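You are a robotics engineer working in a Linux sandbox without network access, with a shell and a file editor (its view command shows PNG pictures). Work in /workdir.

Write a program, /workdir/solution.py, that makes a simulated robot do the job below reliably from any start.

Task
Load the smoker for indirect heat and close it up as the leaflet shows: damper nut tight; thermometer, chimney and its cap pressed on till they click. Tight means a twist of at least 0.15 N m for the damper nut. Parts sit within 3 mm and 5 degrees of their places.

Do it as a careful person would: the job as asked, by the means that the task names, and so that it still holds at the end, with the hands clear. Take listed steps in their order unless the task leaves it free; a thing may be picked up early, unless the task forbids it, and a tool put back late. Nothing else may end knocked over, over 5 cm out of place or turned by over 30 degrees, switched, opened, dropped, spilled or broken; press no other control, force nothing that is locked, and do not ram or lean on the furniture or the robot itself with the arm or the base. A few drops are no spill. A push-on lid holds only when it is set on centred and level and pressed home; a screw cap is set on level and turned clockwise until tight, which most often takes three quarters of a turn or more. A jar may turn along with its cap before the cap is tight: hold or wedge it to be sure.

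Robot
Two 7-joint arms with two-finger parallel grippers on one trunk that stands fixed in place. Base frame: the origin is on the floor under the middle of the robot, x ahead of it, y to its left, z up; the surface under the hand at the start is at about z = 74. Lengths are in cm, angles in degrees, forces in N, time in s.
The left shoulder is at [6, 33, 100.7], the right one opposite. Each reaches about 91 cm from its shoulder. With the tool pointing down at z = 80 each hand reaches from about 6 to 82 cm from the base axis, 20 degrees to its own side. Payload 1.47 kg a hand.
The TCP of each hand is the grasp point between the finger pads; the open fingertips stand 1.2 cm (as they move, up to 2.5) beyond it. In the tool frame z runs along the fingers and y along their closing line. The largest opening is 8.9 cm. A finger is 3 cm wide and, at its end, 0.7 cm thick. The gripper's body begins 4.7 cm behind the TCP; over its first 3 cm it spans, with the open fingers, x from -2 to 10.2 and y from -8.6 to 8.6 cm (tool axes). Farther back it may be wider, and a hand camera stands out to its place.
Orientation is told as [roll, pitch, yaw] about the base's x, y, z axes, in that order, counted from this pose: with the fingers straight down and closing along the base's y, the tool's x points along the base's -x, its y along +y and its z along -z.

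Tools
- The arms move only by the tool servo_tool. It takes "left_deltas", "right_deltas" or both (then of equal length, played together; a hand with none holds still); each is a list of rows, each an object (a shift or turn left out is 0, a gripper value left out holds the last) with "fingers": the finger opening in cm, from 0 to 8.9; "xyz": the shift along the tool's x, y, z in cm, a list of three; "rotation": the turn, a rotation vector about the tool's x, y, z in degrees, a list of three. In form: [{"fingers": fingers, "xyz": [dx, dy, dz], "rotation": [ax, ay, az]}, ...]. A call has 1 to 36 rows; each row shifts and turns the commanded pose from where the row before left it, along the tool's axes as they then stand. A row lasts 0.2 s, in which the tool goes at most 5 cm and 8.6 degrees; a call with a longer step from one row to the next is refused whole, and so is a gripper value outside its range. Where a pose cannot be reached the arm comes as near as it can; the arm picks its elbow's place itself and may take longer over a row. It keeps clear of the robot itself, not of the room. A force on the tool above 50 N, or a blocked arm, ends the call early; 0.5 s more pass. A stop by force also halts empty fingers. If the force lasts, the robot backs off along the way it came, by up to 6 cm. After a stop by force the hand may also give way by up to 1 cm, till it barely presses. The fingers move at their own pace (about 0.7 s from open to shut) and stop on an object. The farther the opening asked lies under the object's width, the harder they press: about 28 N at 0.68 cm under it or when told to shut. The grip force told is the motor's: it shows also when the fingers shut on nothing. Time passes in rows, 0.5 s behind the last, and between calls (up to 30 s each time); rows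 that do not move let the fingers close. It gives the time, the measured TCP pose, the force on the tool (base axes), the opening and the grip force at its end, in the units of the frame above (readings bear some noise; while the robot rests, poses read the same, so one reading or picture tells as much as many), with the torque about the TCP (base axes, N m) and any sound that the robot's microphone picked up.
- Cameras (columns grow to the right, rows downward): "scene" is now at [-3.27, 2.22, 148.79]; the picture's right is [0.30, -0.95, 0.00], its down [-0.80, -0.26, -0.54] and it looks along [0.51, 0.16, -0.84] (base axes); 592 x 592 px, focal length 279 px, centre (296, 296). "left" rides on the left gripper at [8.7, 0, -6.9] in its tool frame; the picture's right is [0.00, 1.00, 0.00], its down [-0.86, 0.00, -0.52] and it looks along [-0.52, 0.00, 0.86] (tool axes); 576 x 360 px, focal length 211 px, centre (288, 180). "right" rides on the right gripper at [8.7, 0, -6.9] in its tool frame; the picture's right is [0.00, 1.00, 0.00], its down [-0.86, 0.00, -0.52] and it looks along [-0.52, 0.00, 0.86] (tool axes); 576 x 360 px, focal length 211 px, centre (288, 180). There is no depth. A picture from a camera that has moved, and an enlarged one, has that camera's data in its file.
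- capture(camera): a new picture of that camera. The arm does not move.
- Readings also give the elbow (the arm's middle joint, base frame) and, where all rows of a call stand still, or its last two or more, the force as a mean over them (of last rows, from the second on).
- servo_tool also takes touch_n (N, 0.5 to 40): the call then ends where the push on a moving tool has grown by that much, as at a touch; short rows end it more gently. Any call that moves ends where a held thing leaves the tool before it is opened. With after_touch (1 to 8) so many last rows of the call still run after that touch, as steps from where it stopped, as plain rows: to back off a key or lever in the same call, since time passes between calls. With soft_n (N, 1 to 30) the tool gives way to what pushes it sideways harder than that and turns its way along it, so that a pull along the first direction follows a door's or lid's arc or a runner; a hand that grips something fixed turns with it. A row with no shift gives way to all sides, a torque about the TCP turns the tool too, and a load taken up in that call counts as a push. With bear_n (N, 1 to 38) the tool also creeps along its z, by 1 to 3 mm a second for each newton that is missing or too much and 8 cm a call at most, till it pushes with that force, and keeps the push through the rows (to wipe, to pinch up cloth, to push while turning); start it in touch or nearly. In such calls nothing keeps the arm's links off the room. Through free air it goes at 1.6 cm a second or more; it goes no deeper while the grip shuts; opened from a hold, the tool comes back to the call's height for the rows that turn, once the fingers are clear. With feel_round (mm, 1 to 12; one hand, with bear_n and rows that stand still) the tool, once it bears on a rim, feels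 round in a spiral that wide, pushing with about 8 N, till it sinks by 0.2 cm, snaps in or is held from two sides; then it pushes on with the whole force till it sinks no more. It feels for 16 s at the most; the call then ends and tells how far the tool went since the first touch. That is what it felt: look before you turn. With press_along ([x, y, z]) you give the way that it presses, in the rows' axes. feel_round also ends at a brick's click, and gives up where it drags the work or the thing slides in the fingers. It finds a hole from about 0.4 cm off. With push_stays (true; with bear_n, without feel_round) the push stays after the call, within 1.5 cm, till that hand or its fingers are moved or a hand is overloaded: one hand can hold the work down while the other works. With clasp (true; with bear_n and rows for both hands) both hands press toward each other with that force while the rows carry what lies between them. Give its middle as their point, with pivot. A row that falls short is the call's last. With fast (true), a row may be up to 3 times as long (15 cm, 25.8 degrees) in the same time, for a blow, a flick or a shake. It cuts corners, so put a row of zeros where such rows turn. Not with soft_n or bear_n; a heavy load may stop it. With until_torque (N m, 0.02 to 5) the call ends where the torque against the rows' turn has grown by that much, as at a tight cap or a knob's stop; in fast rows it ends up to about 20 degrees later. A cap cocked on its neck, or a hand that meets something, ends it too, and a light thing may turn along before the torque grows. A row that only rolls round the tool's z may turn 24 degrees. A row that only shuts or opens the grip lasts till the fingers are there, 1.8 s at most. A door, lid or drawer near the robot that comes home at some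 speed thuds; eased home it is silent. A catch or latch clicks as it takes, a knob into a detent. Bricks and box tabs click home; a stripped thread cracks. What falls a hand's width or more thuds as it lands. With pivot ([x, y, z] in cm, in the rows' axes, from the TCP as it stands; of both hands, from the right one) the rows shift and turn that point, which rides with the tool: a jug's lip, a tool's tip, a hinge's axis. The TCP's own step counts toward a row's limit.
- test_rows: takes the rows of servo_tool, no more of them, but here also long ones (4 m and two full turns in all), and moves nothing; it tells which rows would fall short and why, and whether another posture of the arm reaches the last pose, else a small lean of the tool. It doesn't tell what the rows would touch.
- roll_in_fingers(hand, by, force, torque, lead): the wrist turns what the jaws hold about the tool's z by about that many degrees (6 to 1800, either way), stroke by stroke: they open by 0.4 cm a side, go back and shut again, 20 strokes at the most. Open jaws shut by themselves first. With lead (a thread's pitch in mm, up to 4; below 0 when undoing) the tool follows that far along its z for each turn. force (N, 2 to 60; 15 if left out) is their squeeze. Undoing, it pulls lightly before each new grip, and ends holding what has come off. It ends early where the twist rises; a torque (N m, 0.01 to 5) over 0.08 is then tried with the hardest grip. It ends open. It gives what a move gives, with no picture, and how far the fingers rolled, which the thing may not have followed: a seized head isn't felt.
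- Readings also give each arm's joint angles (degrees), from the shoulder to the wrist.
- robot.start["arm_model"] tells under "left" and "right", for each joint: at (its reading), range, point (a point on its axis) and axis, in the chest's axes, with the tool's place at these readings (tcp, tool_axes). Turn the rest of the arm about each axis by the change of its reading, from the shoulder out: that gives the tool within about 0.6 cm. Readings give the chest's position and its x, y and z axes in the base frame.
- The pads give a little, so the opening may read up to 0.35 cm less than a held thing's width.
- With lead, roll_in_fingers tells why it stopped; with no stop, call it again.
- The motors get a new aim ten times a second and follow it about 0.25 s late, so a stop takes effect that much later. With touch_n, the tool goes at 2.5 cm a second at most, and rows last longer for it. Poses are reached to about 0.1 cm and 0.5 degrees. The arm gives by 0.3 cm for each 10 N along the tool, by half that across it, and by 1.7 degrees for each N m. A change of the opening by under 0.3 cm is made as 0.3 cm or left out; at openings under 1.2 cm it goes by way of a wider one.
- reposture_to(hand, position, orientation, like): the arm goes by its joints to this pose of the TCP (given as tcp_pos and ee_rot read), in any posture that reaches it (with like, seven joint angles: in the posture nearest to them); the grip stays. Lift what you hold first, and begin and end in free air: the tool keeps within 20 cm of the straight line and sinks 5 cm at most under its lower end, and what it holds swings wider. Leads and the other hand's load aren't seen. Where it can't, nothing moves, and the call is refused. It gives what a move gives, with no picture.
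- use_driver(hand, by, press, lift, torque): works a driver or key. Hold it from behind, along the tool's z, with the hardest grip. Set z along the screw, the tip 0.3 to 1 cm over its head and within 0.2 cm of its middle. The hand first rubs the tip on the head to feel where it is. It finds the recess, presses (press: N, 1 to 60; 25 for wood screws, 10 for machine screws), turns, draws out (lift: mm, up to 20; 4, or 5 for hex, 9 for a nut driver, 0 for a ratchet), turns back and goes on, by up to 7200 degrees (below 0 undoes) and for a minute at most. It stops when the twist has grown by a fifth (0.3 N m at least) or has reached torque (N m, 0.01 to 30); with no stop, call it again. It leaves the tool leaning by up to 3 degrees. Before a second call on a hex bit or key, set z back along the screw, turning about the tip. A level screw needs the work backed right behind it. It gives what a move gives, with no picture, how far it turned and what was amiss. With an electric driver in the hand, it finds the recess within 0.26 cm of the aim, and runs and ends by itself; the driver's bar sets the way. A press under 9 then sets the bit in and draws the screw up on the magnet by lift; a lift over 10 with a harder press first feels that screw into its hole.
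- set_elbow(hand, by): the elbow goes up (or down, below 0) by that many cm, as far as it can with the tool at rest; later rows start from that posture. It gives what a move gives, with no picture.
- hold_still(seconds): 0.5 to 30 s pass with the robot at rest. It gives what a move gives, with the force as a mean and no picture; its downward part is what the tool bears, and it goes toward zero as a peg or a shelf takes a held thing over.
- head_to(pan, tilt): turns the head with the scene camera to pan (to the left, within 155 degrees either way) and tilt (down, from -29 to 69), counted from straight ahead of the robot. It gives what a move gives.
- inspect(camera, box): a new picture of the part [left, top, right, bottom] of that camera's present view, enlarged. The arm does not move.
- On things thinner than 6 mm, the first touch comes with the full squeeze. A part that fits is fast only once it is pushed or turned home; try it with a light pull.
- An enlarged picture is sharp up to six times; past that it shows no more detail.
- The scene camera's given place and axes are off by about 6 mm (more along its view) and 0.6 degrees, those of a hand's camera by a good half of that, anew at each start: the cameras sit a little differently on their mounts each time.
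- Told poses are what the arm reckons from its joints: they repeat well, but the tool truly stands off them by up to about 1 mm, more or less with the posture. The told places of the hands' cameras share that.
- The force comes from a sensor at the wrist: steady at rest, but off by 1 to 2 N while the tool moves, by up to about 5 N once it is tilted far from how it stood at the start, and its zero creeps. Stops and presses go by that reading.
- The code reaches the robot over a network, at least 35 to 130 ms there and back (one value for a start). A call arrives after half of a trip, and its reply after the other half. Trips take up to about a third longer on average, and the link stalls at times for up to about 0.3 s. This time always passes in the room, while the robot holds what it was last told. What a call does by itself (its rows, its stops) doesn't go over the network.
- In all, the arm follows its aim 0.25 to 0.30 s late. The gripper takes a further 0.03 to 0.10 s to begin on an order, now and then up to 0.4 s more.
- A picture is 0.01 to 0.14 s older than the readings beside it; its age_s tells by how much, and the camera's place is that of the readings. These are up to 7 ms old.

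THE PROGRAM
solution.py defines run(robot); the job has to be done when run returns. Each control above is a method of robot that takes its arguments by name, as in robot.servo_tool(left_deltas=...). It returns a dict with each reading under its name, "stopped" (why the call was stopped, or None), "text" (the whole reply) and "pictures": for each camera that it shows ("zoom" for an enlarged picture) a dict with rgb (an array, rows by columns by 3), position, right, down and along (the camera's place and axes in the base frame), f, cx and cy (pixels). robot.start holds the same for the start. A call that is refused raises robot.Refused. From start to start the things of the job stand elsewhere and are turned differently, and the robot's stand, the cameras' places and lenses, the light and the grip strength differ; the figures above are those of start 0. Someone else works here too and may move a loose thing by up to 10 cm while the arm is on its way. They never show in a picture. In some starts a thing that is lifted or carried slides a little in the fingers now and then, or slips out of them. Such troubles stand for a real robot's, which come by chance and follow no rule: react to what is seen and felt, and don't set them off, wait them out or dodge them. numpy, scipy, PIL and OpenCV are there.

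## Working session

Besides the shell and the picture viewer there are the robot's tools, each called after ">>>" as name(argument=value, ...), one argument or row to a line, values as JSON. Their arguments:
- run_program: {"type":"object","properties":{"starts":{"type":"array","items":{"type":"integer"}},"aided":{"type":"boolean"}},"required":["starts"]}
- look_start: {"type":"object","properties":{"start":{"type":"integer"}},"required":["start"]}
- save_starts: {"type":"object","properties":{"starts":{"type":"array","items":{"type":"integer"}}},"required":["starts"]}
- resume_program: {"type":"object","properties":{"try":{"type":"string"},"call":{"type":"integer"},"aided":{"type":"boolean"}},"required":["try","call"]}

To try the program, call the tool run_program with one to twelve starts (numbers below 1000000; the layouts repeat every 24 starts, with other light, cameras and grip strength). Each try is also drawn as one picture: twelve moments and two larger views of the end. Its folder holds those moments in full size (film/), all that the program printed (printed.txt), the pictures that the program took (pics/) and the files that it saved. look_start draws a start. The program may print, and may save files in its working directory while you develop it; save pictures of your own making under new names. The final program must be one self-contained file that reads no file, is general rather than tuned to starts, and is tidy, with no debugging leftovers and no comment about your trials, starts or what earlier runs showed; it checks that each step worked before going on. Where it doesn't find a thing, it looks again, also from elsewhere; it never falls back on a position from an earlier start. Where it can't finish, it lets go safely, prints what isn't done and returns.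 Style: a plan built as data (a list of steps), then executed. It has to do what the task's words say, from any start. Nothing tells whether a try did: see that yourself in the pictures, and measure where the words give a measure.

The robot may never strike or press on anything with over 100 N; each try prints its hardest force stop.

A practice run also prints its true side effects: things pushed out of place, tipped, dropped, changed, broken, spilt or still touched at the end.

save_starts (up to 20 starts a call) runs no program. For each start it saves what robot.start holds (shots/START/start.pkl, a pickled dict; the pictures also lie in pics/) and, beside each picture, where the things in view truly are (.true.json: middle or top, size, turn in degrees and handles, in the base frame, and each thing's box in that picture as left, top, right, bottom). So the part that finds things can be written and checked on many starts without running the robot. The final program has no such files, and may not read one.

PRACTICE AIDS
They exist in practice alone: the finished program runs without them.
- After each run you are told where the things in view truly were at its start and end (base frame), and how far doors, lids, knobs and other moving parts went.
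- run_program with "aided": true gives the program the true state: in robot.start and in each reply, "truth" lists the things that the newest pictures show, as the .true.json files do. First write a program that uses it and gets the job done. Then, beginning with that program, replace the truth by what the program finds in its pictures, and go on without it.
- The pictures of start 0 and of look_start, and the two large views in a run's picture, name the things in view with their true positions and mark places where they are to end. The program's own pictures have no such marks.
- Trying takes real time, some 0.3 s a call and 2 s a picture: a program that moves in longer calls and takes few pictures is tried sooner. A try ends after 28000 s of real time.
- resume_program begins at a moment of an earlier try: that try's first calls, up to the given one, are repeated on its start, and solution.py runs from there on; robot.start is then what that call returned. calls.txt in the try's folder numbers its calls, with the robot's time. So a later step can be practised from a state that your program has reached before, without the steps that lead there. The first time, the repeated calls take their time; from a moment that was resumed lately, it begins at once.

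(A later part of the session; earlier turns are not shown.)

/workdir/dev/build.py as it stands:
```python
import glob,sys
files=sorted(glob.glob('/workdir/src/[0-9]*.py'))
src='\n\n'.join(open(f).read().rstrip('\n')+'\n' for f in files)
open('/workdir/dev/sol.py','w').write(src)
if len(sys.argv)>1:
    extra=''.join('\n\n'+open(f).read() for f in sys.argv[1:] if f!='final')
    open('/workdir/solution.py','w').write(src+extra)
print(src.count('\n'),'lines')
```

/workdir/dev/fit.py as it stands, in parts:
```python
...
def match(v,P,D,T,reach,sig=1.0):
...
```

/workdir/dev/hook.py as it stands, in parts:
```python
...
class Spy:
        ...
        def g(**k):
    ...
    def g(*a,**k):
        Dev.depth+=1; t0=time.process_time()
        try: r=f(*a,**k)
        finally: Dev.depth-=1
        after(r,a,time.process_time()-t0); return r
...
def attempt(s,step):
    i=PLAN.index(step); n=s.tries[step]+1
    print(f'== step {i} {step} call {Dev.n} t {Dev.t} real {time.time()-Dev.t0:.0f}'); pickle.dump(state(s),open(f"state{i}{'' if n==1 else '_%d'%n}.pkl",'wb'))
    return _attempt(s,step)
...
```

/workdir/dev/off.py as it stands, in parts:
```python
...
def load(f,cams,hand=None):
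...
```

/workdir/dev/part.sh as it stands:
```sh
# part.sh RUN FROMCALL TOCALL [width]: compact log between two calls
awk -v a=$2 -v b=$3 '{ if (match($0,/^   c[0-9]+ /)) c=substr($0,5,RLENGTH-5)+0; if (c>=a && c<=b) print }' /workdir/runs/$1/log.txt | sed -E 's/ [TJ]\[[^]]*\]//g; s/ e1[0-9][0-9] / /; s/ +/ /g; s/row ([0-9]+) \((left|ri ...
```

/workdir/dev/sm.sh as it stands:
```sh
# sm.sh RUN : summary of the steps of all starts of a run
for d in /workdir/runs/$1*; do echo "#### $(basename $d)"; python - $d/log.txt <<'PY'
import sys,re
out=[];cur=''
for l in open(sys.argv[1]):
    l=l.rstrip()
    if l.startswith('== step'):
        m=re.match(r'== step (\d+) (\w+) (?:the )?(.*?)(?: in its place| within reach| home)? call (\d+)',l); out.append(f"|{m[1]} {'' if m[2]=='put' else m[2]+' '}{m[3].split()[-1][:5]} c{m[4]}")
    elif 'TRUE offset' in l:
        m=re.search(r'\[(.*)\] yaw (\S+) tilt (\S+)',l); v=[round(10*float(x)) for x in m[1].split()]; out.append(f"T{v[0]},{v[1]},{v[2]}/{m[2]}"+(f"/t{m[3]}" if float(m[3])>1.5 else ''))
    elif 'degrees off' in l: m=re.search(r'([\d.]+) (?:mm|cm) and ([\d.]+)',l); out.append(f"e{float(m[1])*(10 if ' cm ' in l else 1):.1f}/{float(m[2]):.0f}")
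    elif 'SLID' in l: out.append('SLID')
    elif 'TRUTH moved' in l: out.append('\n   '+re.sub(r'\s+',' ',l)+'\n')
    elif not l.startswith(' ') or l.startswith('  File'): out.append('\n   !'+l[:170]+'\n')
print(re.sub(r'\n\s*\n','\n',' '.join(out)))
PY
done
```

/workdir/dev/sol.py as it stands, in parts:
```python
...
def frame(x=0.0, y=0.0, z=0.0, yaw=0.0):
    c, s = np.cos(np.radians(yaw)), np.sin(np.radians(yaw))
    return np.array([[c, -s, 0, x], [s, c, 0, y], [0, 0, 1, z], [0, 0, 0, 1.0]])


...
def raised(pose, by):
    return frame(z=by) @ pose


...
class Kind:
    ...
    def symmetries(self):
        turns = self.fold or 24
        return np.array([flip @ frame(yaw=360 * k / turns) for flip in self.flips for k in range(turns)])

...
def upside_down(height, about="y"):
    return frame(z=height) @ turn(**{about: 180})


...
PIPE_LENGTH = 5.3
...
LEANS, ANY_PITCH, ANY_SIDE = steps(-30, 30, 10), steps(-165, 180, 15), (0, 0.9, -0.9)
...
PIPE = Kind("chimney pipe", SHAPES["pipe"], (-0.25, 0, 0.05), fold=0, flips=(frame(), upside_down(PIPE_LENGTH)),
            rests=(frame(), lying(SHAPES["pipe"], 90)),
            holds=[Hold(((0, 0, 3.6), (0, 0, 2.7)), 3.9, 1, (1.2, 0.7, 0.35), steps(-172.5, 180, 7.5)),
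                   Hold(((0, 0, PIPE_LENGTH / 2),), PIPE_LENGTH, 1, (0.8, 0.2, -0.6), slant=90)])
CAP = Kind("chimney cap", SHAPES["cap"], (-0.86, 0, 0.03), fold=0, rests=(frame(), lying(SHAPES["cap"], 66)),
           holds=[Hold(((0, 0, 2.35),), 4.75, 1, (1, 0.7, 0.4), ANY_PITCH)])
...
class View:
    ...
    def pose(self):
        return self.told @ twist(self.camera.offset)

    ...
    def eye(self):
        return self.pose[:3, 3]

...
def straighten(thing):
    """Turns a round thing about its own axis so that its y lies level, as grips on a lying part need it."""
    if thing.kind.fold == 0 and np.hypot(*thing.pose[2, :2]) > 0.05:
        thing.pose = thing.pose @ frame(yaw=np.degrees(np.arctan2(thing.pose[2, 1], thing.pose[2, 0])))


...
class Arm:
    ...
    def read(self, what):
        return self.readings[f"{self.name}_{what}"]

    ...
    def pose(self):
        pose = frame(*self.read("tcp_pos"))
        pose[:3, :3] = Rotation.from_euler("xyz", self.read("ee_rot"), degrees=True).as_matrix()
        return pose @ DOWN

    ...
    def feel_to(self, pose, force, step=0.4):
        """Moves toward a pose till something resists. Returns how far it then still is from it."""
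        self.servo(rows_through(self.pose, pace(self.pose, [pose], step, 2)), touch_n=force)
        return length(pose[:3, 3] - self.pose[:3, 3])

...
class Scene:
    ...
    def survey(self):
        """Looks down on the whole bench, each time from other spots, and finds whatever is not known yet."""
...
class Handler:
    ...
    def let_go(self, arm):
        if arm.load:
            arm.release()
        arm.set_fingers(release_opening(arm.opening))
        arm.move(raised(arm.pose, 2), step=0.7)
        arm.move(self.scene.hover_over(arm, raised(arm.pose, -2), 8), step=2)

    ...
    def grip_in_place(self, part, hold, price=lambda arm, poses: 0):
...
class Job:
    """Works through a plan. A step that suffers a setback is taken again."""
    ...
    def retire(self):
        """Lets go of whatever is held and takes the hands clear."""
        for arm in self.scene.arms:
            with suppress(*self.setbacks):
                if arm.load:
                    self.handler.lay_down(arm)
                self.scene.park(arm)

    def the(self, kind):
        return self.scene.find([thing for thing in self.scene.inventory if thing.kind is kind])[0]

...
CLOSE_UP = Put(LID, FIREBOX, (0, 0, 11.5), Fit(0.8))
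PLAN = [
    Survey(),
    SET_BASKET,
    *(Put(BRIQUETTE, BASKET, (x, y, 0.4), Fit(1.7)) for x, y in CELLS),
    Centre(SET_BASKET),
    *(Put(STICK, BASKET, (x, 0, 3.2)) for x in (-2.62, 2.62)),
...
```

>>> run_program(
  starts=[29,53,0,35],
  aided=true,
)

```text
start 29: the program ran to its end; ended at 388 s after 225 calls; force stops 0; side effects: none; picture: runs/024_start29/film.png
truly, at the start (base frame, cm): smoker firebox middle [50.5, 10.6, 80.1], turned -90.0 degrees; charcoal basket middle [30.8, 50.4, 77.0], turned 2.0 degrees; charcoal briquette middle [28.0, 36.3, 75.4], turned -81.0 degrees; charcoal briquette middle [29.8, 28.8, 75.4], turned 138.0 degrees; charcoal briquette middle [29.6, 19.4, 75.4], turned -98.0 degrees; charcoal briquette middle [34.7, 36.0, 75.4], turned -169.0 degrees; charcoal briquette middle [37.2, 29.3, 75.4], turned -90.0 degrees; hickory stick middle [29.5, 10.7, 75.2], turned 14.0 degrees; hickory stick middle [35.5, 17.5, 75.2], turned -10.0 degrees; heat baffle middle [37.4, -4.9, 77.2], turned 1.0 degrees; drip pan middle [31.7, -25.7, 76.1], turned 1.0 degrees; cooking grate middle [49.5, -22.0, 75.9], turned -92.0 degrees; peppered brisket piece middle [29.5, -8.6, 76.0], turned 13.0 degrees; smoker lid middle [51.6, 45.9, 79.2], turned -91.0 degrees; vent damper middle [73.4, 15.6, 74.4], turned 111.0 degrees; grease cup middle [68.6, 38.7, 76.2], turned -6.0 degrees
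truly, at the end (base frame, cm): smoker firebox middle [50.5, 10.6, 80.1], turned -90.0 degrees; charcoal basket middle [30.8, 50.4, 77.0], turned 2.0 degrees; charcoal briquette middle [28.0, 36.3, 75.4], turned -81.0 degrees; charcoal briquette middle [29.8, 28.8, 75.4], turned 138.0 degrees; charcoal briquette middle [29.6, 19.4, 75.4], turned -98.0 degrees; charcoal briquette middle [34.7, 36.0, 75.4], turned -169.0 degrees; charcoal briquette middle [37.2, 29.3, 75.4], turned -90.0 degrees; charcoal briquette middle [65.5, 2.8, 75.4], turned 13.0 degrees; hickory stick middle [29.5, 10.7, 75.2], turned 14.0 degrees; hickory stick middle [35.5, 17.5, 75.2], turned -10.0 degrees; heat baffle middle [37.4, -4.9, 77.2], turned 1.0 degrees; drip pan middle [31.7, -25.7, 76.1], turned 1.0 degrees; cooking grate middle [49.5, -22.0, 75.9], turned -92.0 degrees; peppered brisket piece middle [29.5, -8.6, 76.0], turned 13.0 degrees; smoker lid middle [50.4, 13.1, 90.7], turned -90.0 degrees; vent damper middle [73.4, 15.6, 74.4], turned 111.0 degrees

start 53: the program ran to its end; ended at 525 s after 332 calls; force stops 0; side effects: none; picture: runs/024_start53/film.png
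truly, at the start (base frame, cm): smoker firebox middle [50.5, 10.6, 80.1], turned -90.0 degrees; charcoal basket middle [30.8, 50.4, 77.0], turned 2.0 degrees; charcoal briquette middle [28.0, 36.3, 75.4], turned -81.0 degrees; charcoal briquette middle [29.8, 28.8, 75.4], turned 138.0 degrees; charcoal briquette middle [29.6, 19.4, 75.4], turned -98.0 degrees; charcoal briquette middle [34.7, 36.0, 75.4], turned -169.0 degrees; charcoal briquette middle [37.2, 29.3, 75.4], turned -90.0 degrees; charcoal briquette middle [65.5, 2.8, 75.4], turned 13.0 degrees; hickory stick middle [29.5, 10.7, 75.2], turned 14.0 degrees; hickory stick middle [35.5, 17.5, 75.2], turned -10.0 degrees; heat baffle middle [37.4, -4.9, 77.2], turned 1.0 degrees; drip pan middle [31.7, -25.7, 76.1], turned 1.0 degrees; cooking grate middle [49.5, -22.0, 75.9], turned -92.0 degrees; peppered brisket piece middle [29.5, -8.6, 76.0], turned 13.0 degrees; smoker lid middle [51.6, 45.9, 79.2], turned -91.0 degrees; vent damper middle [73.4, 15.6, 74.4], turned 111.0 degrees
truly, at the end (base frame, cm): smoker firebox middle [50.5, 10.6, 80.1], turned -90.0 degrees; charcoal basket middle [30.8, 50.4, 77.0], turned 2.0 degrees; charcoal briquette middle [28.0, 36.3, 75.4], turned -81.0 degrees; charcoal briquette middle [29.8, 28.8, 75.4], turned 138.0 degrees; charcoal briquette middle [29.6, 19.4, 75.4], turned -98.0 degrees; charcoal briquette middle [34.7, 36.0, 75.4], turned -169.0 degrees; charcoal briquette middle [37.2, 29.3, 75.4], turned -90.0 degrees; hickory stick middle [29.5, 10.7, 75.2], turned 14.0 degrees; hickory stick middle [35.5, 17.5, 75.2], turned -10.0 degrees; heat baffle middle [37.4, -4.9, 77.2], turned 1.0 degrees; drip pan middle [31.7, -25.7, 76.1], turned 1.0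 degrees; cooking grate middle [49.5, -22.0, 75.9], turned -92.0 degrees; peppered brisket piece middle [29.5, -8.6, 76.0], turned 13.0 degrees; smoker lid middle [50.5, 13.1, 90.7], turned -90.0 degrees; vent damper middle [73.4, 15.6, 74.4], turned 111.0 degrees; grease cup middle [68.6, 38.7, 76.2], turned -6.0 degrees

start 0: the program ran to its end; ended at 597 s after 392 calls; force stops 0; side effects: none; picture: runs/024_start0/film.png
truly, at the start (base frame, cm): smoker firebox middle [50.5, 10.6, 80.1], turned -90.0 degrees; charcoal basket middle [30.1, 60.4, 77.0], turned -84.0 degrees; charcoal briquette middle [36.4, 35.7, 75.4], turned -76.0 degrees; charcoal briquette middle [29.2, 33.8, 75.4], turned 15.0 degrees; charcoal briquette middle [26.5, 27.4, 75.4], turned 84.0 degrees; charcoal briquette middle [68.2, 41.5, 75.4], turned -95.0 degrees; charcoal briquette middle [36.8, 28.1, 75.4], turned -90.0 degrees; charcoal briquette middle [36.6, 18.4, 75.4], turned -114.0 degrees; hickory stick middle [29.8, 8.1, 75.2], turned 1.0 degrees; hickory stick middle [36.8, 8.7, 75.2], turned 4.0 degrees; heat baffle middle [36.2, -7.3, 77.2], turned 4.0 degrees; drip pan middle [32.9, -25.1, 76.1], turned -1.0 degrees; cooking grate middle [49.3, -21.7, 75.9], turned -89.0 degrees; peppered brisket piece middle [29.0, -7.7, 76.0], turned 11.0 degrees; smoker lid middle [52.2, 44.9, 79.2], turned -93.0 degrees; vent damper middle [75.8, -7.5, 74.4], turned -65.0 degrees
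truly, at the end (base frame, cm): smoker firebox middle [50.5, 10.6, 80.1], turned -90.0 degrees; charcoal basket middle [50.6, 20.2, 79.9], turned -90.0 degrees; charcoal briquette middle [45.5, 22.9, 78.7], turned -89.0 degrees; charcoal briquette middle [50.5, 22.8, 78.7], turned 3.0 degrees; charcoal briquette middle [50.6, 17.6, 78.7], turned 91.0 degrees; charcoal briquette middle [55.7, 22.9, 78.7], turned -94.0 degrees; charcoal briquette middle [55.6, 17.6, 78.7], turned -89.0 degrees; charcoal briquette middle [45.6, 17.5, 78.7], turned -90.0 degrees; hickory stick middle [29.8, 8.1, 75.2], turned 1.0 degrees; hickory stick middle [36.8, 8.7, 75.2], turned 4.0 degrees; heat baffle middle [36.2, -7.3, 77.2], turned 4.0 degrees; drip pan middle [32.9, -25.1, 76.1], turned -1.0 degrees; cooking grate middle [49.3, -21.7, 75.9], turned -89.0 degrees; peppered brisket piece middle [29.0, -7.7, 76.0], turned 11.0 degrees; smoker lid middle [52.2, 44.9, 79.2], turned -93.0 degrees; vent damper middle [75.8, -7.5, 74.4], turned -65.0 degrees

start 35: the program ran to its end; ended at 406 s after 301 calls; force stops 0; side effects: none; picture: runs/024_start35/film.png
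truly, at the start (base frame, cm): smoker firebox middle [50.5, 0.6, 80.1], turned -90.0 degrees; charcoal basket middle [33.7, 41.0, 77.0], turned 173.0 degrees; charcoal briquette middle [31.8, 27.5, 75.4], turned -86.0 degrees; charcoal briquette middle [28.7, 21.0, 75.4], turned -93.0 degrees; charcoal briquette middle [30.3, 10.1, 75.4], turned -72.0 degrees; charcoal briquette middle [67.2, 29.2, 75.4], turned -1.0 degrees; charcoal briquette middle [36.2, 17.9, 75.4], turned -111.0 degrees; charcoal briquette middle [37.1, 11.5, 75.4], turned -90.0 degrees; hickory stick middle [33.1, 0.2, 75.2], turned -21.0 degrees; heat baffle middle [36.9, -14.1, 77.2], turned 0.0 degrees; drip pan middle [32.5, -35.0, 76.1], turned 1.0 degrees; cooking grate middle [50.7, -32.0, 75.9], turned -89.0 degrees; peppered brisket piece middle [29.6, -18.0, 76.0], turned 165.0 degrees; smoker lid middle [52.0, 35.1, 79.2], turned -89.0 degrees; vent damper middle [67.9, -6.4, 74.4], turned -115.0 degrees; grease cup middle [74.3, 16.6, 76.2], turned 75.0 degrees
truly, at the end (base frame, cm): smoker firebox middle [50.5, 0.6, 80.1], turned -90.0 degrees; charcoal basket middle [50.6, 10.3, 79.9], turned 90.0 degrees; charcoal briquette middle [45.4, 13.0, 78.7], turned -90.0 degrees; charcoal briquette middle [55.7, 13.0, 78.7], turned -93.0 degrees; charcoal briquette middle [50.6, 7.7, 78.7], turned -2.0 degrees; charcoal briquette middle [50.5, 13.0, 78.7], turned -1.0 degrees; charcoal briquette middle [55.8, 7.6, 78.7], turned -91.0 degrees; charcoal briquette middle [45.5, 7.7, 78.7], turned 90.0 degrees; hickory stick middle [33.1, 0.2, 75.2], turned -21.0 degrees; hickory stick middle [66.0, 6.4, 75.2], turned -151.0 degrees; heat baffle middle [36.9, -14.1, 77.2], turned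 0.0 degrees; drip pan middle [32.5, -35.0, 76.1], turned 1.0 degrees; cooking grate middle [50.7, -32.0, 75.9], turned -89.0 degrees; peppered brisket piece middle [29.6, -18.0, 76.0], turned 165.0 degrees; smoker lid middle [52.0, 35.1, 79.2], turned -89.0 degrees; grease cup middle [74.3, 16.6, 76.2], turned 75.0 degrees
```

```bash
cd /workdir; sh dev/sm.sh 024 | cut -c1-420 | grep -v "TRUTH moved"; for r in 29 53; do echo "## $r"; grep -E "snap|HEARD|bear_n|choose.*pipe" runs/024_start$r/log.txt | sed -E 's/ [TJ]\[[^]]*\]//g; s/ e1[0-9][0-9] / /; s/ +/ /g' | cut -c1-190; done
```

```text
#### 024_start0
|1 baske c33 SLID e1.7/0 T0,1,0/0 |2 briqu c72 e0.2/5 T-1,1,0/-6 e0.2/3 T0,2,0/-4 |3 briqu c120 e3.0/1 T-4,0,0/0 e0.3/1 T-1,-1,0/0 |4 briqu c170 e1.4/3 T0,-1,0/2 |5 briqu c202 SLID e3.3/0 T3,0,0/0 e0.4/1 T0,0,0/0 |6 briqu c260 e2.1/1 T1,3,0/2 e0.8/1 T0,0,0/1 |7 briqu c319 e3.3/0 T0,-3,0/0 e0.9/2 T1,0,0/0 |8 centre baske c372 
   !END calls 392 t 597.4 real 824

#### 024_start29
|21 lid c32 e0.8/0 T-2,0,0/0 
   !TRUTH put the lid in its place []
 |27 pipe c64 
   !TRUTH lying []
   !pipe axis [-0.49  0.87  0.  ]
   !TRUTH lying []
   !pipe axis [-0.49  0.87  0.  ]
   !TRUTH lying []
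   !pipe axis [-0.71  0.7   0.  ]
 SLID e1.8/0 
   !TRUTH put the chimney pipe in its place []
 |28 press pipe c143 
   !TRUTH press the chimney pipe home []
 |29 cap c154 e1.2/0 
   !TRUTH put the chimney cap in its place []
 |30 press cap c200 
   !TRUTH press the chimney cap home []
   !PULL left 0.7017834423809126
   !TRUTH pulled []
   !END calls 225 t 388.2 real 590

#### 024_start35
|1 baske c32 e0.3/0 T-2,1,0/0 |2 briqu c63 e0.6/2 T-1,1,0/-3 |3 briqu c99 e2.5/0 T0,1,0/0 e1.3/0 T-1,-2,0/0 |4 briqu c149 e0.5/2 T-1,-1,0/-1 |5 briqu c181 e0.6/4 T0,0,0/-2 e0.2/2 T0,0,0/-2 |6 briqu c231 e1.6/1 T1,2,0/-1 |7 briqu c267 e0.4/1 T0,-1,0/0 |8 centre baske c298 
   !END calls 301 t 405.9 real 586

#### 024_start53
|21 lid c32 e0.0/0 T-2,0,0/0 
   !TRUTH put the lid in its place []
 |27 pipe c69 
   !TRUTH lying []
   !pipe axis [ 0.48 -0.88  0.  ]
   !TRUTH lying []
   !pipe axis [ 0.48 -0.88  0.  ]
   !TRUTH lying []
   !pipe axis [ 0. -1.  0.]
   !TRUTH lying []
   !pipe axis [ 0. -1.  0.]
   !TRUTH lying []
   !pipe axis [ 0. -1.  0.]
   !TRUTH lying []
   !pipe axis [ 0. -1.  0.]
   !TRUTH lying []
   !pipe axis [ 0. -1.  0.]
   !TRUTH lying []
   !pipe axis [ 0. -1.  0.]
   !TRUTH lying []
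   !pipe axis [ 0. -1.  0.]
   !TRUTH lying []
   !pipe axis [ 0. -1.  0.]
   !TRUTH lying []
   !pipe axis [ 0. -1.  0.]
   !put the chimney pipe in its place: there is no way to grip the chimney pipe
 |27 pipe c197 
   !TRUTH lying []
   !pipe axis [ 0.02 -1.    0.03]
   !TRUTH lying []
   !pipe axis [ 0.02 -1.    0.03]
   !TRUTH lying []
   !pipe axis [ 0.02 -1.    0.03]
   !TRUTH lying []
   !pipe axis [-0. -1.  0.]
   !TRUTH lying []
   !pipe axis [-0. -1.  0.]
   !TRUTH lying []
   !pipe axis [-0. -1.  0.]
   !TRUTH lying []
   !pipe axis [ 0. -1.  0.]
   !TRUTH lying []
   !pipe axis [ 0. -1.  0.]
   !TRUTH lying []
   !pipe axis [ 0. -1.  0.]
   !TRUTH lying []
   !pipe axis [ 0.01 -1.    0.  ]
   !TRUTH lying []
   !pipe axis [ 0.01 -1.    0.  ]
   !TRUTH lying []
   !pipe axis [ 0.01 -1.    0.  ]
   !put the chimney pipe in its place: there is no way to grip the chimney pipe
   !TRUTH put the chimney pipe in its place []
 |28 press pipe c332 
   !Traceback (most recent call last):
   !  File "solution.py", line 2395, in run
   !  File "solution.py", line 2423, in experiment
   !  File "solution.py", line 2365, in attempt
   !  File "solution.py", line 2023, in attempt
   !  File "solution.py", line 2215, in perform
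   !AttributeError: 'NoneType' object has no attribute 'views' and no __dict__ for setting new attributes
   !END calls 332 t 524.2 real 751

## 29
 choose 0.2s chimney pipe [65.06 20.73 75.95] yaw -61 tilt 90 sup 0.68 None
 choose 0.6s chimney pipe [65.06 20.73 75.95] yaw -61 tilt 90 sup 0.68 left cost 1.33 open 7.1 drop 0.00 tilts 15/0/90 tip[-0.77 -0.21 2.65] to [48.53 36.19 75.95]
 choose 0.2s chimney pipe [46.37 37.7 75.95] yaw -45 tilt 90 sup 0.68 left cost 4.85 open 5.7 drop 0.00 tilts 45/45/0 tip[-0.49 0. 3.11] to [54.59 4.34 91.7 ]
 c128 236s l 5 {'bear_n': 6,'feel_round': 4} p[54.03,3.43,96.58] r[-0.2,-44.9,58.3] F[-3.7,-7.1,6.7] w3.77 g23.1 ['the left tool went since the first touch: [0.0,0.21,-0.01]']
 c148 260s l 5 {'bear_n': 16} p[54.67,4.24,99.41] r[-0.3,0.5,119.4] F[-3.4,2.1,15.9] w2.55 g1.3 
 c149 262s l 5 {'bear_n': 26} p[54.55,4.14,99.22] r[0.1,0.4,119.5] F[-7.5,2.7,24.9] w2.67 g4.1 ['heard: snap']
 c208 365s l 5 {'bear_n': 16} p[54.65,4.33,101.97] r[-0.8,0.3,105.8] F[-3.0,3.5,16.4] w0.0 g22.2 ['heard: snap']
## 53
 choose 0.2s chimney pipe [65.08 20.64 75.95] yaw 119 tilt 90 sup 0.67 None
 choose 0.2s chimney pipe [65.08 20.64 75.95] yaw 119 tilt 90 sup 0.67 left cost 7.40 open 4.6 drop 0.00 tilts 17/8/90 tip[-0.34 0.09 3.55] to [46.47 40.81 75.95]
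 choose 0.1s chimney pipe [47.62 38.19 75.83] yaw 90 tilt 90 sup 0.65 None
 choose 0.1s chimney pipe [47.62 38.19 75.83] yaw 90 tilt 90 sup 0.65 None
 choose 0.5s chimney pipe [47.62 38.19 75.83] yaw 90 tilt 90 sup 0.65 left cost 1.50 open 5.7 drop 0.00 tilts 0/0/90 tip[-1.2 0. 3.6] to [46.47 40.81 75.95]
 choose 0.1s chimney pipe [46.52 38.17 75.95] yaw 90 tilt 90 sup 0.66 None
 choose 0.1s chimney pipe [46.52 38.17 75.95] yaw 90 tilt 90 sup 0.66 None
 choose 0.5s chimney pipe [46.52 38.17 75.95] yaw 90 tilt 90 sup 0.66 left cost 1.50 open 5.7 drop 0.00 tilts 0/0/90 tip[-1.2 0. 3.6] to [46.47 40.81 75.95]
 choose 0.1s chimney pipe [46.51 38.12 75.95] yaw 90 tilt 90 sup 0.64 None
 choose 0.1s chimney pipe [46.51 38.12 75.95] yaw 90 tilt 90 sup 0.64 None
 choose 0.5s chimney pipe [46.51 38.12 75.95] yaw 90 tilt 90 sup 0.64 left cost 1.50 open 5.7 drop 0.00 tilts 0/0/90 tip[-1.2 0. 3.6] to [46.47 40.81 75.95]
 choose 0.1s chimney pipe [46.46 38.29 75.83] yaw 91 tilt 88 sup 0.66 None
 choose 0.1s chimney pipe [46.46 38.29 75.83] yaw 91 tilt 88 sup 0.66 None
 choose 0.5s chimney pipe [46.46 38.29 75.83] yaw 91 tilt 88 sup 0.66 left cost 1.51 open 5.7 drop 0.00 tilts 2/0/90 tip[-1.2 0. 3.6] to [46.47 40.81 75.95]
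 choose 0.1s chimney pipe [46.46 38.05 75.85] yaw 90 tilt 90 sup 0.65 None
 choose 0.1s chimney pipe [46.46 38.05 75.85] yaw 90 tilt 90 sup 0.65 None
 choose 0.5s chimney pipe [46.46 38.05 75.85] yaw 90 tilt 90 sup 0.65 left cost 1.50 open 5.7 drop 0.00 tilts 0/0/90 tip[-1.2 0. 3.6] to [46.47 40.81 75.95]
 choose 0.1s chimney pipe [46.4 38.21 75.95] yaw 90 tilt 90 sup 0.68 None
 choose 0.1s chimney pipe [46.4 38.21 75.95] yaw 90 tilt 90 sup 0.68 None
 choose 0.5s chimney pipe [46.4 38.21 75.95] yaw 90 tilt 90 sup 0.68 left cost 1.50 open 5.7 drop 0.00 tilts 0/0/90 tip[-1.2 0. 3.6] to [46.47 40.81 75.95]
 choose 0.1s chimney pipe [46.66 38.16 75.88] yaw 91 tilt 90 sup 0.64 None
 choose 0.1s chimney pipe [46.66 38.16 75.88] yaw 91 tilt 90 sup 0.64 None
 choose 0.4s chimney pipe [46.66 38.16 75.88] yaw 91 tilt 90 sup 0.64 left cost 1.50 open 5.7 drop 0.00 tilts 0/0/90 tip[-1.2 0. 3.6] to [46.47 40.81 75.95]
```

```bash
cd /workdir; python - <<'E'
import re,numpy as np
from scipy.spatial.transform import Rotation as R
np.set_printoptions(precision=2,suppress=True)
for r in ('023_start29','024_start29'):
    L=open(f'runs/{r}/log.txt').read().split('\n'); Rt=np.eye(3); held=None; pipe=False; prev=None
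    for l in L:
        if 'choose' in l:
            pipe='pipe' in l and 'None' not in l
            if pipe: print(l[:150])
        m=re.match(r'   c(\d+) .* r(\[.*?\]) F.* w(\S+) g(\S+)',l)
        if m and pipe:
            rot=R.from_euler('xyz',eval(m[2]),degrees=True).as_matrix(); g=float(m[4])>5 and float(m[3])>1
            if g and held is None: held=rot
            if not g and held is not None: Rt=rot@held.T@Rt; held=None; pipe=False; print(r,'c',m[1],'first axis now',Rt@[-.49,.87,0])
E
grep -E "freely.*pipe" runs/023_start29/log.txt | cut -c1-150
```

```text
  choose 0.7s chimney pipe [65.03 20.72 75.95] yaw -60 tilt 90 sup 0.63 left cost 1.67 open 7.1 drop 0.00 tilts 15/0/90 tip[-0.77 -0.21  2.65] to [32.
023_start29 c 1046 first axis now [0. 1. 0.]
  choose 0.4s chimney pipe [32.56 -3.76 75.95] yaw -89 tilt 90 sup 0.66 left cost 4.08 open 5.7 drop 0.00 tilts 45/45/180 tip[-0.49 -0.    2.19] to [5
023_start29 c 1079 first axis now [-0.    0.01 -1.  ]
  choose 0.6s chimney pipe [65.06 20.73 75.95] yaw -61 tilt 90 sup 0.68 left cost 1.33 open 7.1 drop 0.00 tilts 15/0/90 tip[-0.77 -0.21  2.65] to [48.
024_start29 c 93 first axis now [-0.71  0.7  -0.  ]
  choose 0.2s chimney pipe [46.37 37.7  75.95] yaw -45 tilt 90 sup 0.68 left cost 4.85 open 5.7 drop 0.00 tilts 45/45/0 tip[-0.49  0.    3.11] to [54.
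024_start29 c 130 first axis now [-0.01  0.01  1.  ]
  freely v[282, 283, 284] 2.2s chimney pipe [65.03 20.72 75.95] yaw -60 tilt 90 sup 0.63 
  freely v[291, 292, 293] 2.3s chimney pipe [32.56 -3.76 75.95] yaw -89 tilt 90 sup 0.66 
```

```bash
cd /workdir; grep -E "(refit|load) v[0-9]+ chimney pipe" runs/024_start29/log.txt | cut -c1-110; python - <<'E'
import pickle,cv2,numpy as np
def get(r,i):
    v=pickle.load(open(f'runs/{r}/v{i:03d}.pkl','rb')); im=cv2.imdecode(v['picture']['rgb'],1); print(im.shape); return cv2.resize((255*(im/255.)**.6).astype(np.uint8),(768,480),interpolation=cv2.INTER_CUBIC)
import re
ids=[int(x) for x in re.findall(r'(?:refit|load) v(\d+) chimney pipe',open('runs/024_start29/log.txt').read())]
a=np.hstack([get('023_start29',297),get('024_start29',ids[-5] if len(ids)>5 else ids[0])]); b=np.hstack([get('023_start29',300),get('024_start29',ids[-1])])
cv2.imwrite('/tmp/m.png',np.vstack([a,b])[...,::-1])
E
```

```text
  refit v31 chimney pipe s0.73 n4 at[65.06 20.72 75.95] yaw -60.8 tilt 90.0 d[ 0.   -0.01 -0.  ]
  refit v32 chimney pipe s0.74 n5 at[65.08 20.71 75.95] yaw -61.0 tilt 90.0 d[ 0.01 -0.   -0.  ]
  load v34 chimney pipe at[0.08 0.   1.49] s0.92 
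  load v35 chimney pipe at[0.08 0.   1.49] s0.75 
  refit v36 chimney pipe s0.71 n1 at[46.33 37.82 75.95] yaw -59.8 tilt 90.0 d[-0.34 -0.25  0.  ]
  refit v40 chimney pipe s0.61 n4 at[46.37 37.72 75.95] yaw -44.6 tilt 90.0 d[ 0.01  0.01 -0.  ]
  refit v41 chimney pipe s0.66 n5 at[46.38 37.73 75.95] yaw -44.7 tilt 90.0 d[ 0.01  0.01 -0.  ]
  load v43 chimney pipe at[0.72 0.   2.41] s0.83 
  load v44 chimney pipe at[0.72 0.   2.41] s0.63 
  load v45 chimney pipe at[0.7  0.03 2.4 ] s0.57 SLID d[-0.02  0.03 -0.  ] r[-0.1  0.3 -0. ]
  refit v46 chimney pipe s0.67 n1 at[54.55  4.09 94.35] yaw -88.9 tilt 0.0 d[-0.1  -0.37 -0.  ]
(360, 576, 3)
(360, 576, 3)
(360, 576, 3)
(360, 576, 3)
```

View /tmp/m.png

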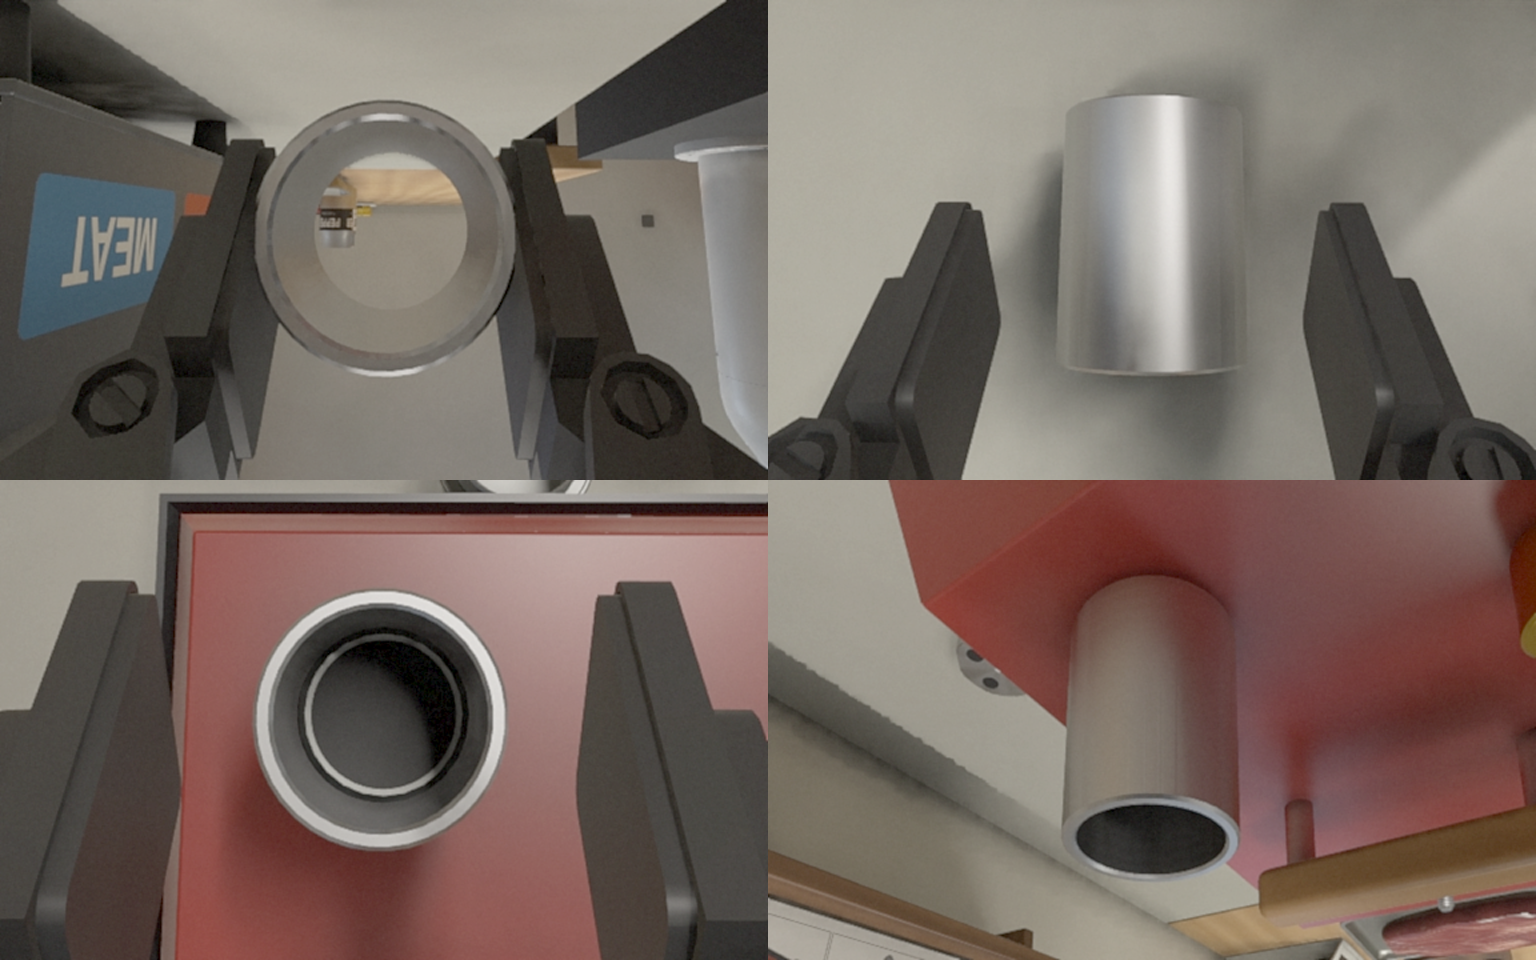

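```bash
cd /workdir/dev; cat > e4.py <<'E'
ATTEMPTS=2
START=int(os.getcwd().split('start')[-1][:6].strip('/')) if 'start' in os.getcwd() else -1
def experiment(robot):
    job=Job(robot,PLAN); job.scene.survey(); job.done[PLAN[0]]=None
    p=job.the(PIPE)
    if START in (29,53):
        PIPE.__dict__['symmetries']=PIPE.symmetries[:24]; PIPE.flips=(frame(),)
        if p.pose[1,2]>0: p.pose=p.pose@upside_down(PIPE_LENGTH); straighten(p)
        _pf=pose_freely
        def pf(t,*a):
            z=t.pose[:3,2].copy()
            if t.kind is PIPE: PIPE.flips=(frame(),upside_down(PIPE_LENGTH))
            _pf(t,*a); PIPE.flips=(frame(),)
            if t.kind is PIPE:
                if t.pose[:3,2]@z<0: t.pose=t.pose@upside_down(PIPE_LENGTH); straighten(t)
                print('pipe axis',z,t.pose[:3,2])
        globals()['pose_freely']=pf
    steps_=[s for s in PLAN if s is CLOSE_UP or getattr(s,'part',None) in (PIPE,CAP)]
    for s in steps_:
        for _ in range(1 if s is steps_[-1] else 2):
            if s not in job.done: job.attempt(s)
    cap=job.the(CAP); arm=job.handler.grip_in_place(cap,CAP.holds[0]._replace(pitches=LEANS))
    print('PULL left',arm.feel_to(raised(arm.pose,.7),4,.1)); job.handler.let_go(arm)
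    job.retire()
E
python build.py hook.py e4.py
```

```text
2262 lines
```

>>> run_program(
  starts=[29,53,24,35],
  aided=true,
)

```text
start 29: the program ran to its end; ended at 396 s after 226 calls; force stops 0; side effects: none; picture: runs/025_start29/film.png
truly, at the start (base frame, cm): smoker firebox middle [50.5, 10.6, 80.1], turned -90.0 degrees; charcoal basket middle [30.8, 50.4, 77.0], turned 2.0 degrees; charcoal briquette middle [28.0, 36.3, 75.4], turned -81.0 degrees; charcoal briquette middle [29.8, 28.8, 75.4], turned 138.0 degrees; charcoal briquette middle [29.6, 19.4, 75.4], turned -98.0 degrees; charcoal briquette middle [34.7, 36.0, 75.4], turned -169.0 degrees; charcoal briquette middle [37.2, 29.3, 75.4], turned -90.0 degrees; hickory stick middle [29.5, 10.7, 75.2], turned 14.0 degrees; hickory stick middle [35.5, 17.5, 75.2], turned -10.0 degrees; heat baffle middle [37.4, -4.9, 77.2], turned 1.0 degrees; drip pan middle [31.7, -25.7, 76.1], turned 1.0 degrees; cooking grate middle [49.5, -22.0, 75.9], turned -92.0 degrees; peppered brisket piece middle [29.5, -8.6, 76.0], turned 13.0 degrees; smoker lid middle [51.6, 45.9, 79.2], turned -91.0 degrees; vent damper middle [73.4, 15.6, 74.4], turned 111.0 degrees; grease cup middle [68.6, 38.7, 76.2], turned -6.0 degrees
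truly, at the end (base frame, cm): smoker firebox middle [50.5, 10.6, 80.1], turned -90.0 degrees; charcoal basket middle [30.8, 50.4, 77.0], turned 2.0 degrees; charcoal briquette middle [28.0, 36.3, 75.4], turned -81.0 degrees; charcoal briquette middle [29.8, 28.8, 75.4], turned 138.0 degrees; charcoal briquette middle [29.6, 19.4, 75.4], turned -98.0 degrees; charcoal briquette middle [34.7, 36.0, 75.4], turned -169.0 degrees; charcoal briquette middle [37.2, 29.3, 75.4], turned -90.0 degrees; charcoal briquette middle [65.5, 2.8, 75.4], turned 13.0 degrees; hickory stick middle [29.5, 10.7, 75.2], turned 14.0 degrees; hickory stick middle [35.5, 17.5, 75.2], turned -10.0 degrees; heat baffle middle [37.4, -4.9, 77.2], turned 1.0 degrees; drip pan middle [31.7, -25.7, 76.1], turned 1.0 degrees; cooking grate middle [49.5, -22.0, 75.9], turned -92.0 degrees; peppered brisket piece middle [29.5, -8.6, 76.0], turned 13.0 degrees; smoker lid middle [50.4, 13.0, 90.7], turned -90.0 degrees; grease cup middle [68.6, 38.7, 76.2], turned -6.0 degrees

start 53: the program ran to its end; ended at 344 s after 209 calls; force stops 0; side effects: none; picture: runs/025_start53/film.png
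truly, at the start (base frame, cm): smoker firebox middle [50.5, 10.6, 80.1], turned -90.0 degrees; charcoal basket middle [30.8, 50.4, 77.0], turned 2.0 degrees; charcoal briquette middle [28.0, 36.3, 75.4], turned -81.0 degrees; charcoal briquette middle [29.8, 28.8, 75.4], turned 138.0 degrees; charcoal briquette middle [29.6, 19.4, 75.4], turned -98.0 degrees; charcoal briquette middle [34.7, 36.0, 75.4], turned -169.0 degrees; charcoal briquette middle [37.2, 29.3, 75.4], turned -90.0 degrees; charcoal briquette middle [65.5, 2.8, 75.4], turned 13.0 degrees; hickory stick middle [29.5, 10.7, 75.2], turned 14.0 degrees; hickory stick middle [35.5, 17.5, 75.2], turned -10.0 degrees; heat baffle middle [37.4, -4.9, 77.2], turned 1.0 degrees; drip pan middle [31.7, -25.7, 76.1], turned 1.0 degrees; cooking grate middle [49.5, -22.0, 75.9], turned -92.0 degrees; peppered brisket piece middle [29.5, -8.6, 76.0], turned 13.0 degrees; smoker lid middle [51.6, 45.9, 79.2], turned -91.0 degrees; vent damper middle [73.4, 15.6, 74.4], turned 111.0 degrees
truly, at the end (base frame, cm): smoker firebox middle [50.5, 10.6, 80.1], turned -90.0 degrees; charcoal basket middle [30.8, 50.4, 77.0], turned 2.0 degrees; charcoal briquette middle [28.0, 36.3, 75.4], turned -81.0 degrees; charcoal briquette middle [29.8, 28.8, 75.4], turned 138.0 degrees; charcoal briquette middle [29.6, 19.4, 75.4], turned -98.0 degrees; charcoal briquette middle [34.7, 36.0, 75.4], turned -169.0 degrees; charcoal briquette middle [37.2, 29.3, 75.4], turned -90.0 degrees; charcoal briquette middle [65.5, 2.8, 75.4], turned 13.0 degrees; hickory stick middle [29.5, 10.7, 75.2], turned 14.0 degrees; hickory stick middle [35.5, 17.5, 75.2], turned -10.0 degrees; heat baffle middle [37.4, -4.9, 77.2],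 turned 1.0 degrees; drip pan middle [31.7, -25.7, 76.1], turned 1.0 degrees; cooking grate middle [49.5, -22.0, 75.9], turned -92.0 degrees; peppered brisket piece middle [29.5, -8.6, 76.0], turned 13.0 degrees; smoker lid middle [50.6, 13.1, 90.7], turned -90.0 degrees; grease cup middle [68.6, 38.7, 76.2], turned -6.0 degrees

start 24: the program ran to its end; ended at 304 s after 179 calls; force stops 0; side effects: none; picture: runs/025_start24/film.png
truly, at the start (base frame, cm): smoker firebox middle [50.5, 10.6, 80.1], turned -90.0 degrees; charcoal basket middle [30.1, 60.4, 77.0], turned -84.0 degrees; charcoal briquette middle [36.4, 35.7, 75.4], turned -76.0 degrees; charcoal briquette middle [29.2, 33.8, 75.4], turned 15.0 degrees; charcoal briquette middle [26.5, 27.4, 75.4], turned 84.0 degrees; charcoal briquette middle [68.2, 41.5, 75.4], turned -95.0 degrees; charcoal briquette middle [36.8, 28.1, 75.4], turned -90.0 degrees; charcoal briquette middle [36.6, 18.4, 75.4], turned -114.0 degrees; hickory stick middle [29.8, 8.1, 75.2], turned 1.0 degrees; hickory stick middle [36.8, 8.7, 75.2], turned 4.0 degrees; heat baffle middle [36.2, -7.3, 77.2], turned 4.0 degrees; drip pan middle [32.9, -25.1, 76.1], turned -1.0 degrees; cooking grate middle [49.3, -21.7, 75.9], turned -89.0 degrees; peppered brisket piece middle [29.0, -7.7, 76.0], turned 11.0 degrees; smoker lid middle [52.3, 44.8, 79.2], turned -94.0 degrees; vent damper middle [75.8, -7.5, 74.4], turned -65.0 degrees
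truly, at the end (base frame, cm): smoker firebox middle [50.5, 10.6, 80.1], turned -90.0 degrees; charcoal basket middle [30.1, 60.4, 77.0], turned -84.0 degrees; charcoal briquette middle [36.4, 35.7, 75.4], turned -76.0 degrees; charcoal briquette middle [29.2, 33.8, 75.4], turned 15.0 degrees; charcoal briquette middle [26.5, 27.4, 75.4], turned 84.0 degrees; charcoal briquette middle [68.2, 41.5, 75.4], turned -95.0 degrees; charcoal briquette middle [36.8, 28.1, 75.4], turned -90.0 degrees; charcoal briquette middle [36.6, 18.4, 75.4], turned -114.0 degrees; hickory stick middle [29.8, 8.1, 75.2], turned 1.0 degrees; hickory stick middle [36.8, 8.7, 75.2], turned 4.0 degrees; heat baffle middle [36.2, -7.3, 77.2], turned 4.0 degrees; drip pan middle [32.9, -25.1, 76.1], turned -1.0 degrees; cooking grate middle [49.3, -21.7, 75.9], turned -89.0 degrees; peppered brisket piece middle [29.0, -7.7, 76.0], turned 11.0 degrees; smoker lid middle [50.6, 13.0, 90.7], turned -90.0 degrees; vent damper middle [75.8, -7.5, 74.4], turned -65.0 degrees

start 35: the program ran to its end; ended at 899 s after 538 calls; force stops 0; side effects: none; picture: runs/025_start35/film.png
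truly, at the start (base frame, cm): smoker firebox middle [50.5, 0.6, 80.1], turned -90.0 degrees; charcoal basket middle [33.7, 41.0, 77.0], turned 173.0 degrees; charcoal briquette middle [31.8, 27.5, 75.4], turned -86.0 degrees; charcoal briquette middle [28.7, 21.0, 75.4], turned -93.0 degrees; charcoal briquette middle [30.3, 10.1, 75.4], turned -72.0 degrees; charcoal briquette middle [67.2, 29.2, 75.4], turned -1.0 degrees; charcoal briquette middle [36.2, 17.9, 75.4], turned -111.0 degrees; charcoal briquette middle [37.1, 11.5, 75.4], turned -90.0 degrees; hickory stick middle [33.1, 0.2, 75.2], turned -21.0 degrees; heat baffle middle [36.9, -14.1, 77.2], turned 0.0 degrees; drip pan middle [32.5, -35.0, 76.1], turned 1.0 degrees; cooking grate middle [50.7, -32.0, 75.9], turned -89.0 degrees; peppered brisket piece middle [29.6, -18.0, 76.0], turned 165.0 degrees; smoker lid middle [52.0, 35.1, 79.2], turned -89.0 degrees; vent damper middle [67.9, -6.4, 74.4], turned -115.0 degrees; grease cup middle [74.3, 16.6, 76.2], turned 75.0 degrees
truly, at the end (base frame, cm): smoker firebox middle [50.5, 0.6, 80.1], turned -90.0 degrees; charcoal basket middle [33.7, 41.0, 77.0], turned 173.0 degrees; charcoal briquette middle [31.8, 27.5, 75.4], turned -86.0 degrees; charcoal briquette middle [28.7, 21.0, 75.4], turned -93.0 degrees; charcoal briquette middle [30.3, 10.1, 75.4], turned -72.0 degrees; charcoal briquette middle [67.2, 29.2, 75.4], turned -1.0 degrees; charcoal briquette middle [36.2, 17.9, 75.4], turned -111.0 degrees; charcoal briquette middle [37.1, 11.5, 75.4], turned -90.0 degrees; hickory stick middle [33.1, 0.2, 75.2], turned -21.0 degrees; hickory stick middle [66.0, 6.4, 75.2], turned -151.0 degrees; heat baffle middle [36.9, -14.1, 77.2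], turned 0.0 degrees; drip pan middle [32.5, -35.0, 76.1], turned 1.0 degrees; cooking grate middle [50.7, -32.0, 75.9], turned -89.0 degrees; peppered brisket piece middle [29.6, -18.0, 76.0], turned 165.0 degrees; smoker lid middle [50.6, 3.1, 90.7], turned -90.0 degrees; vent damper middle [67.9, -6.4, 74.4], turned -115.0 degrees
```

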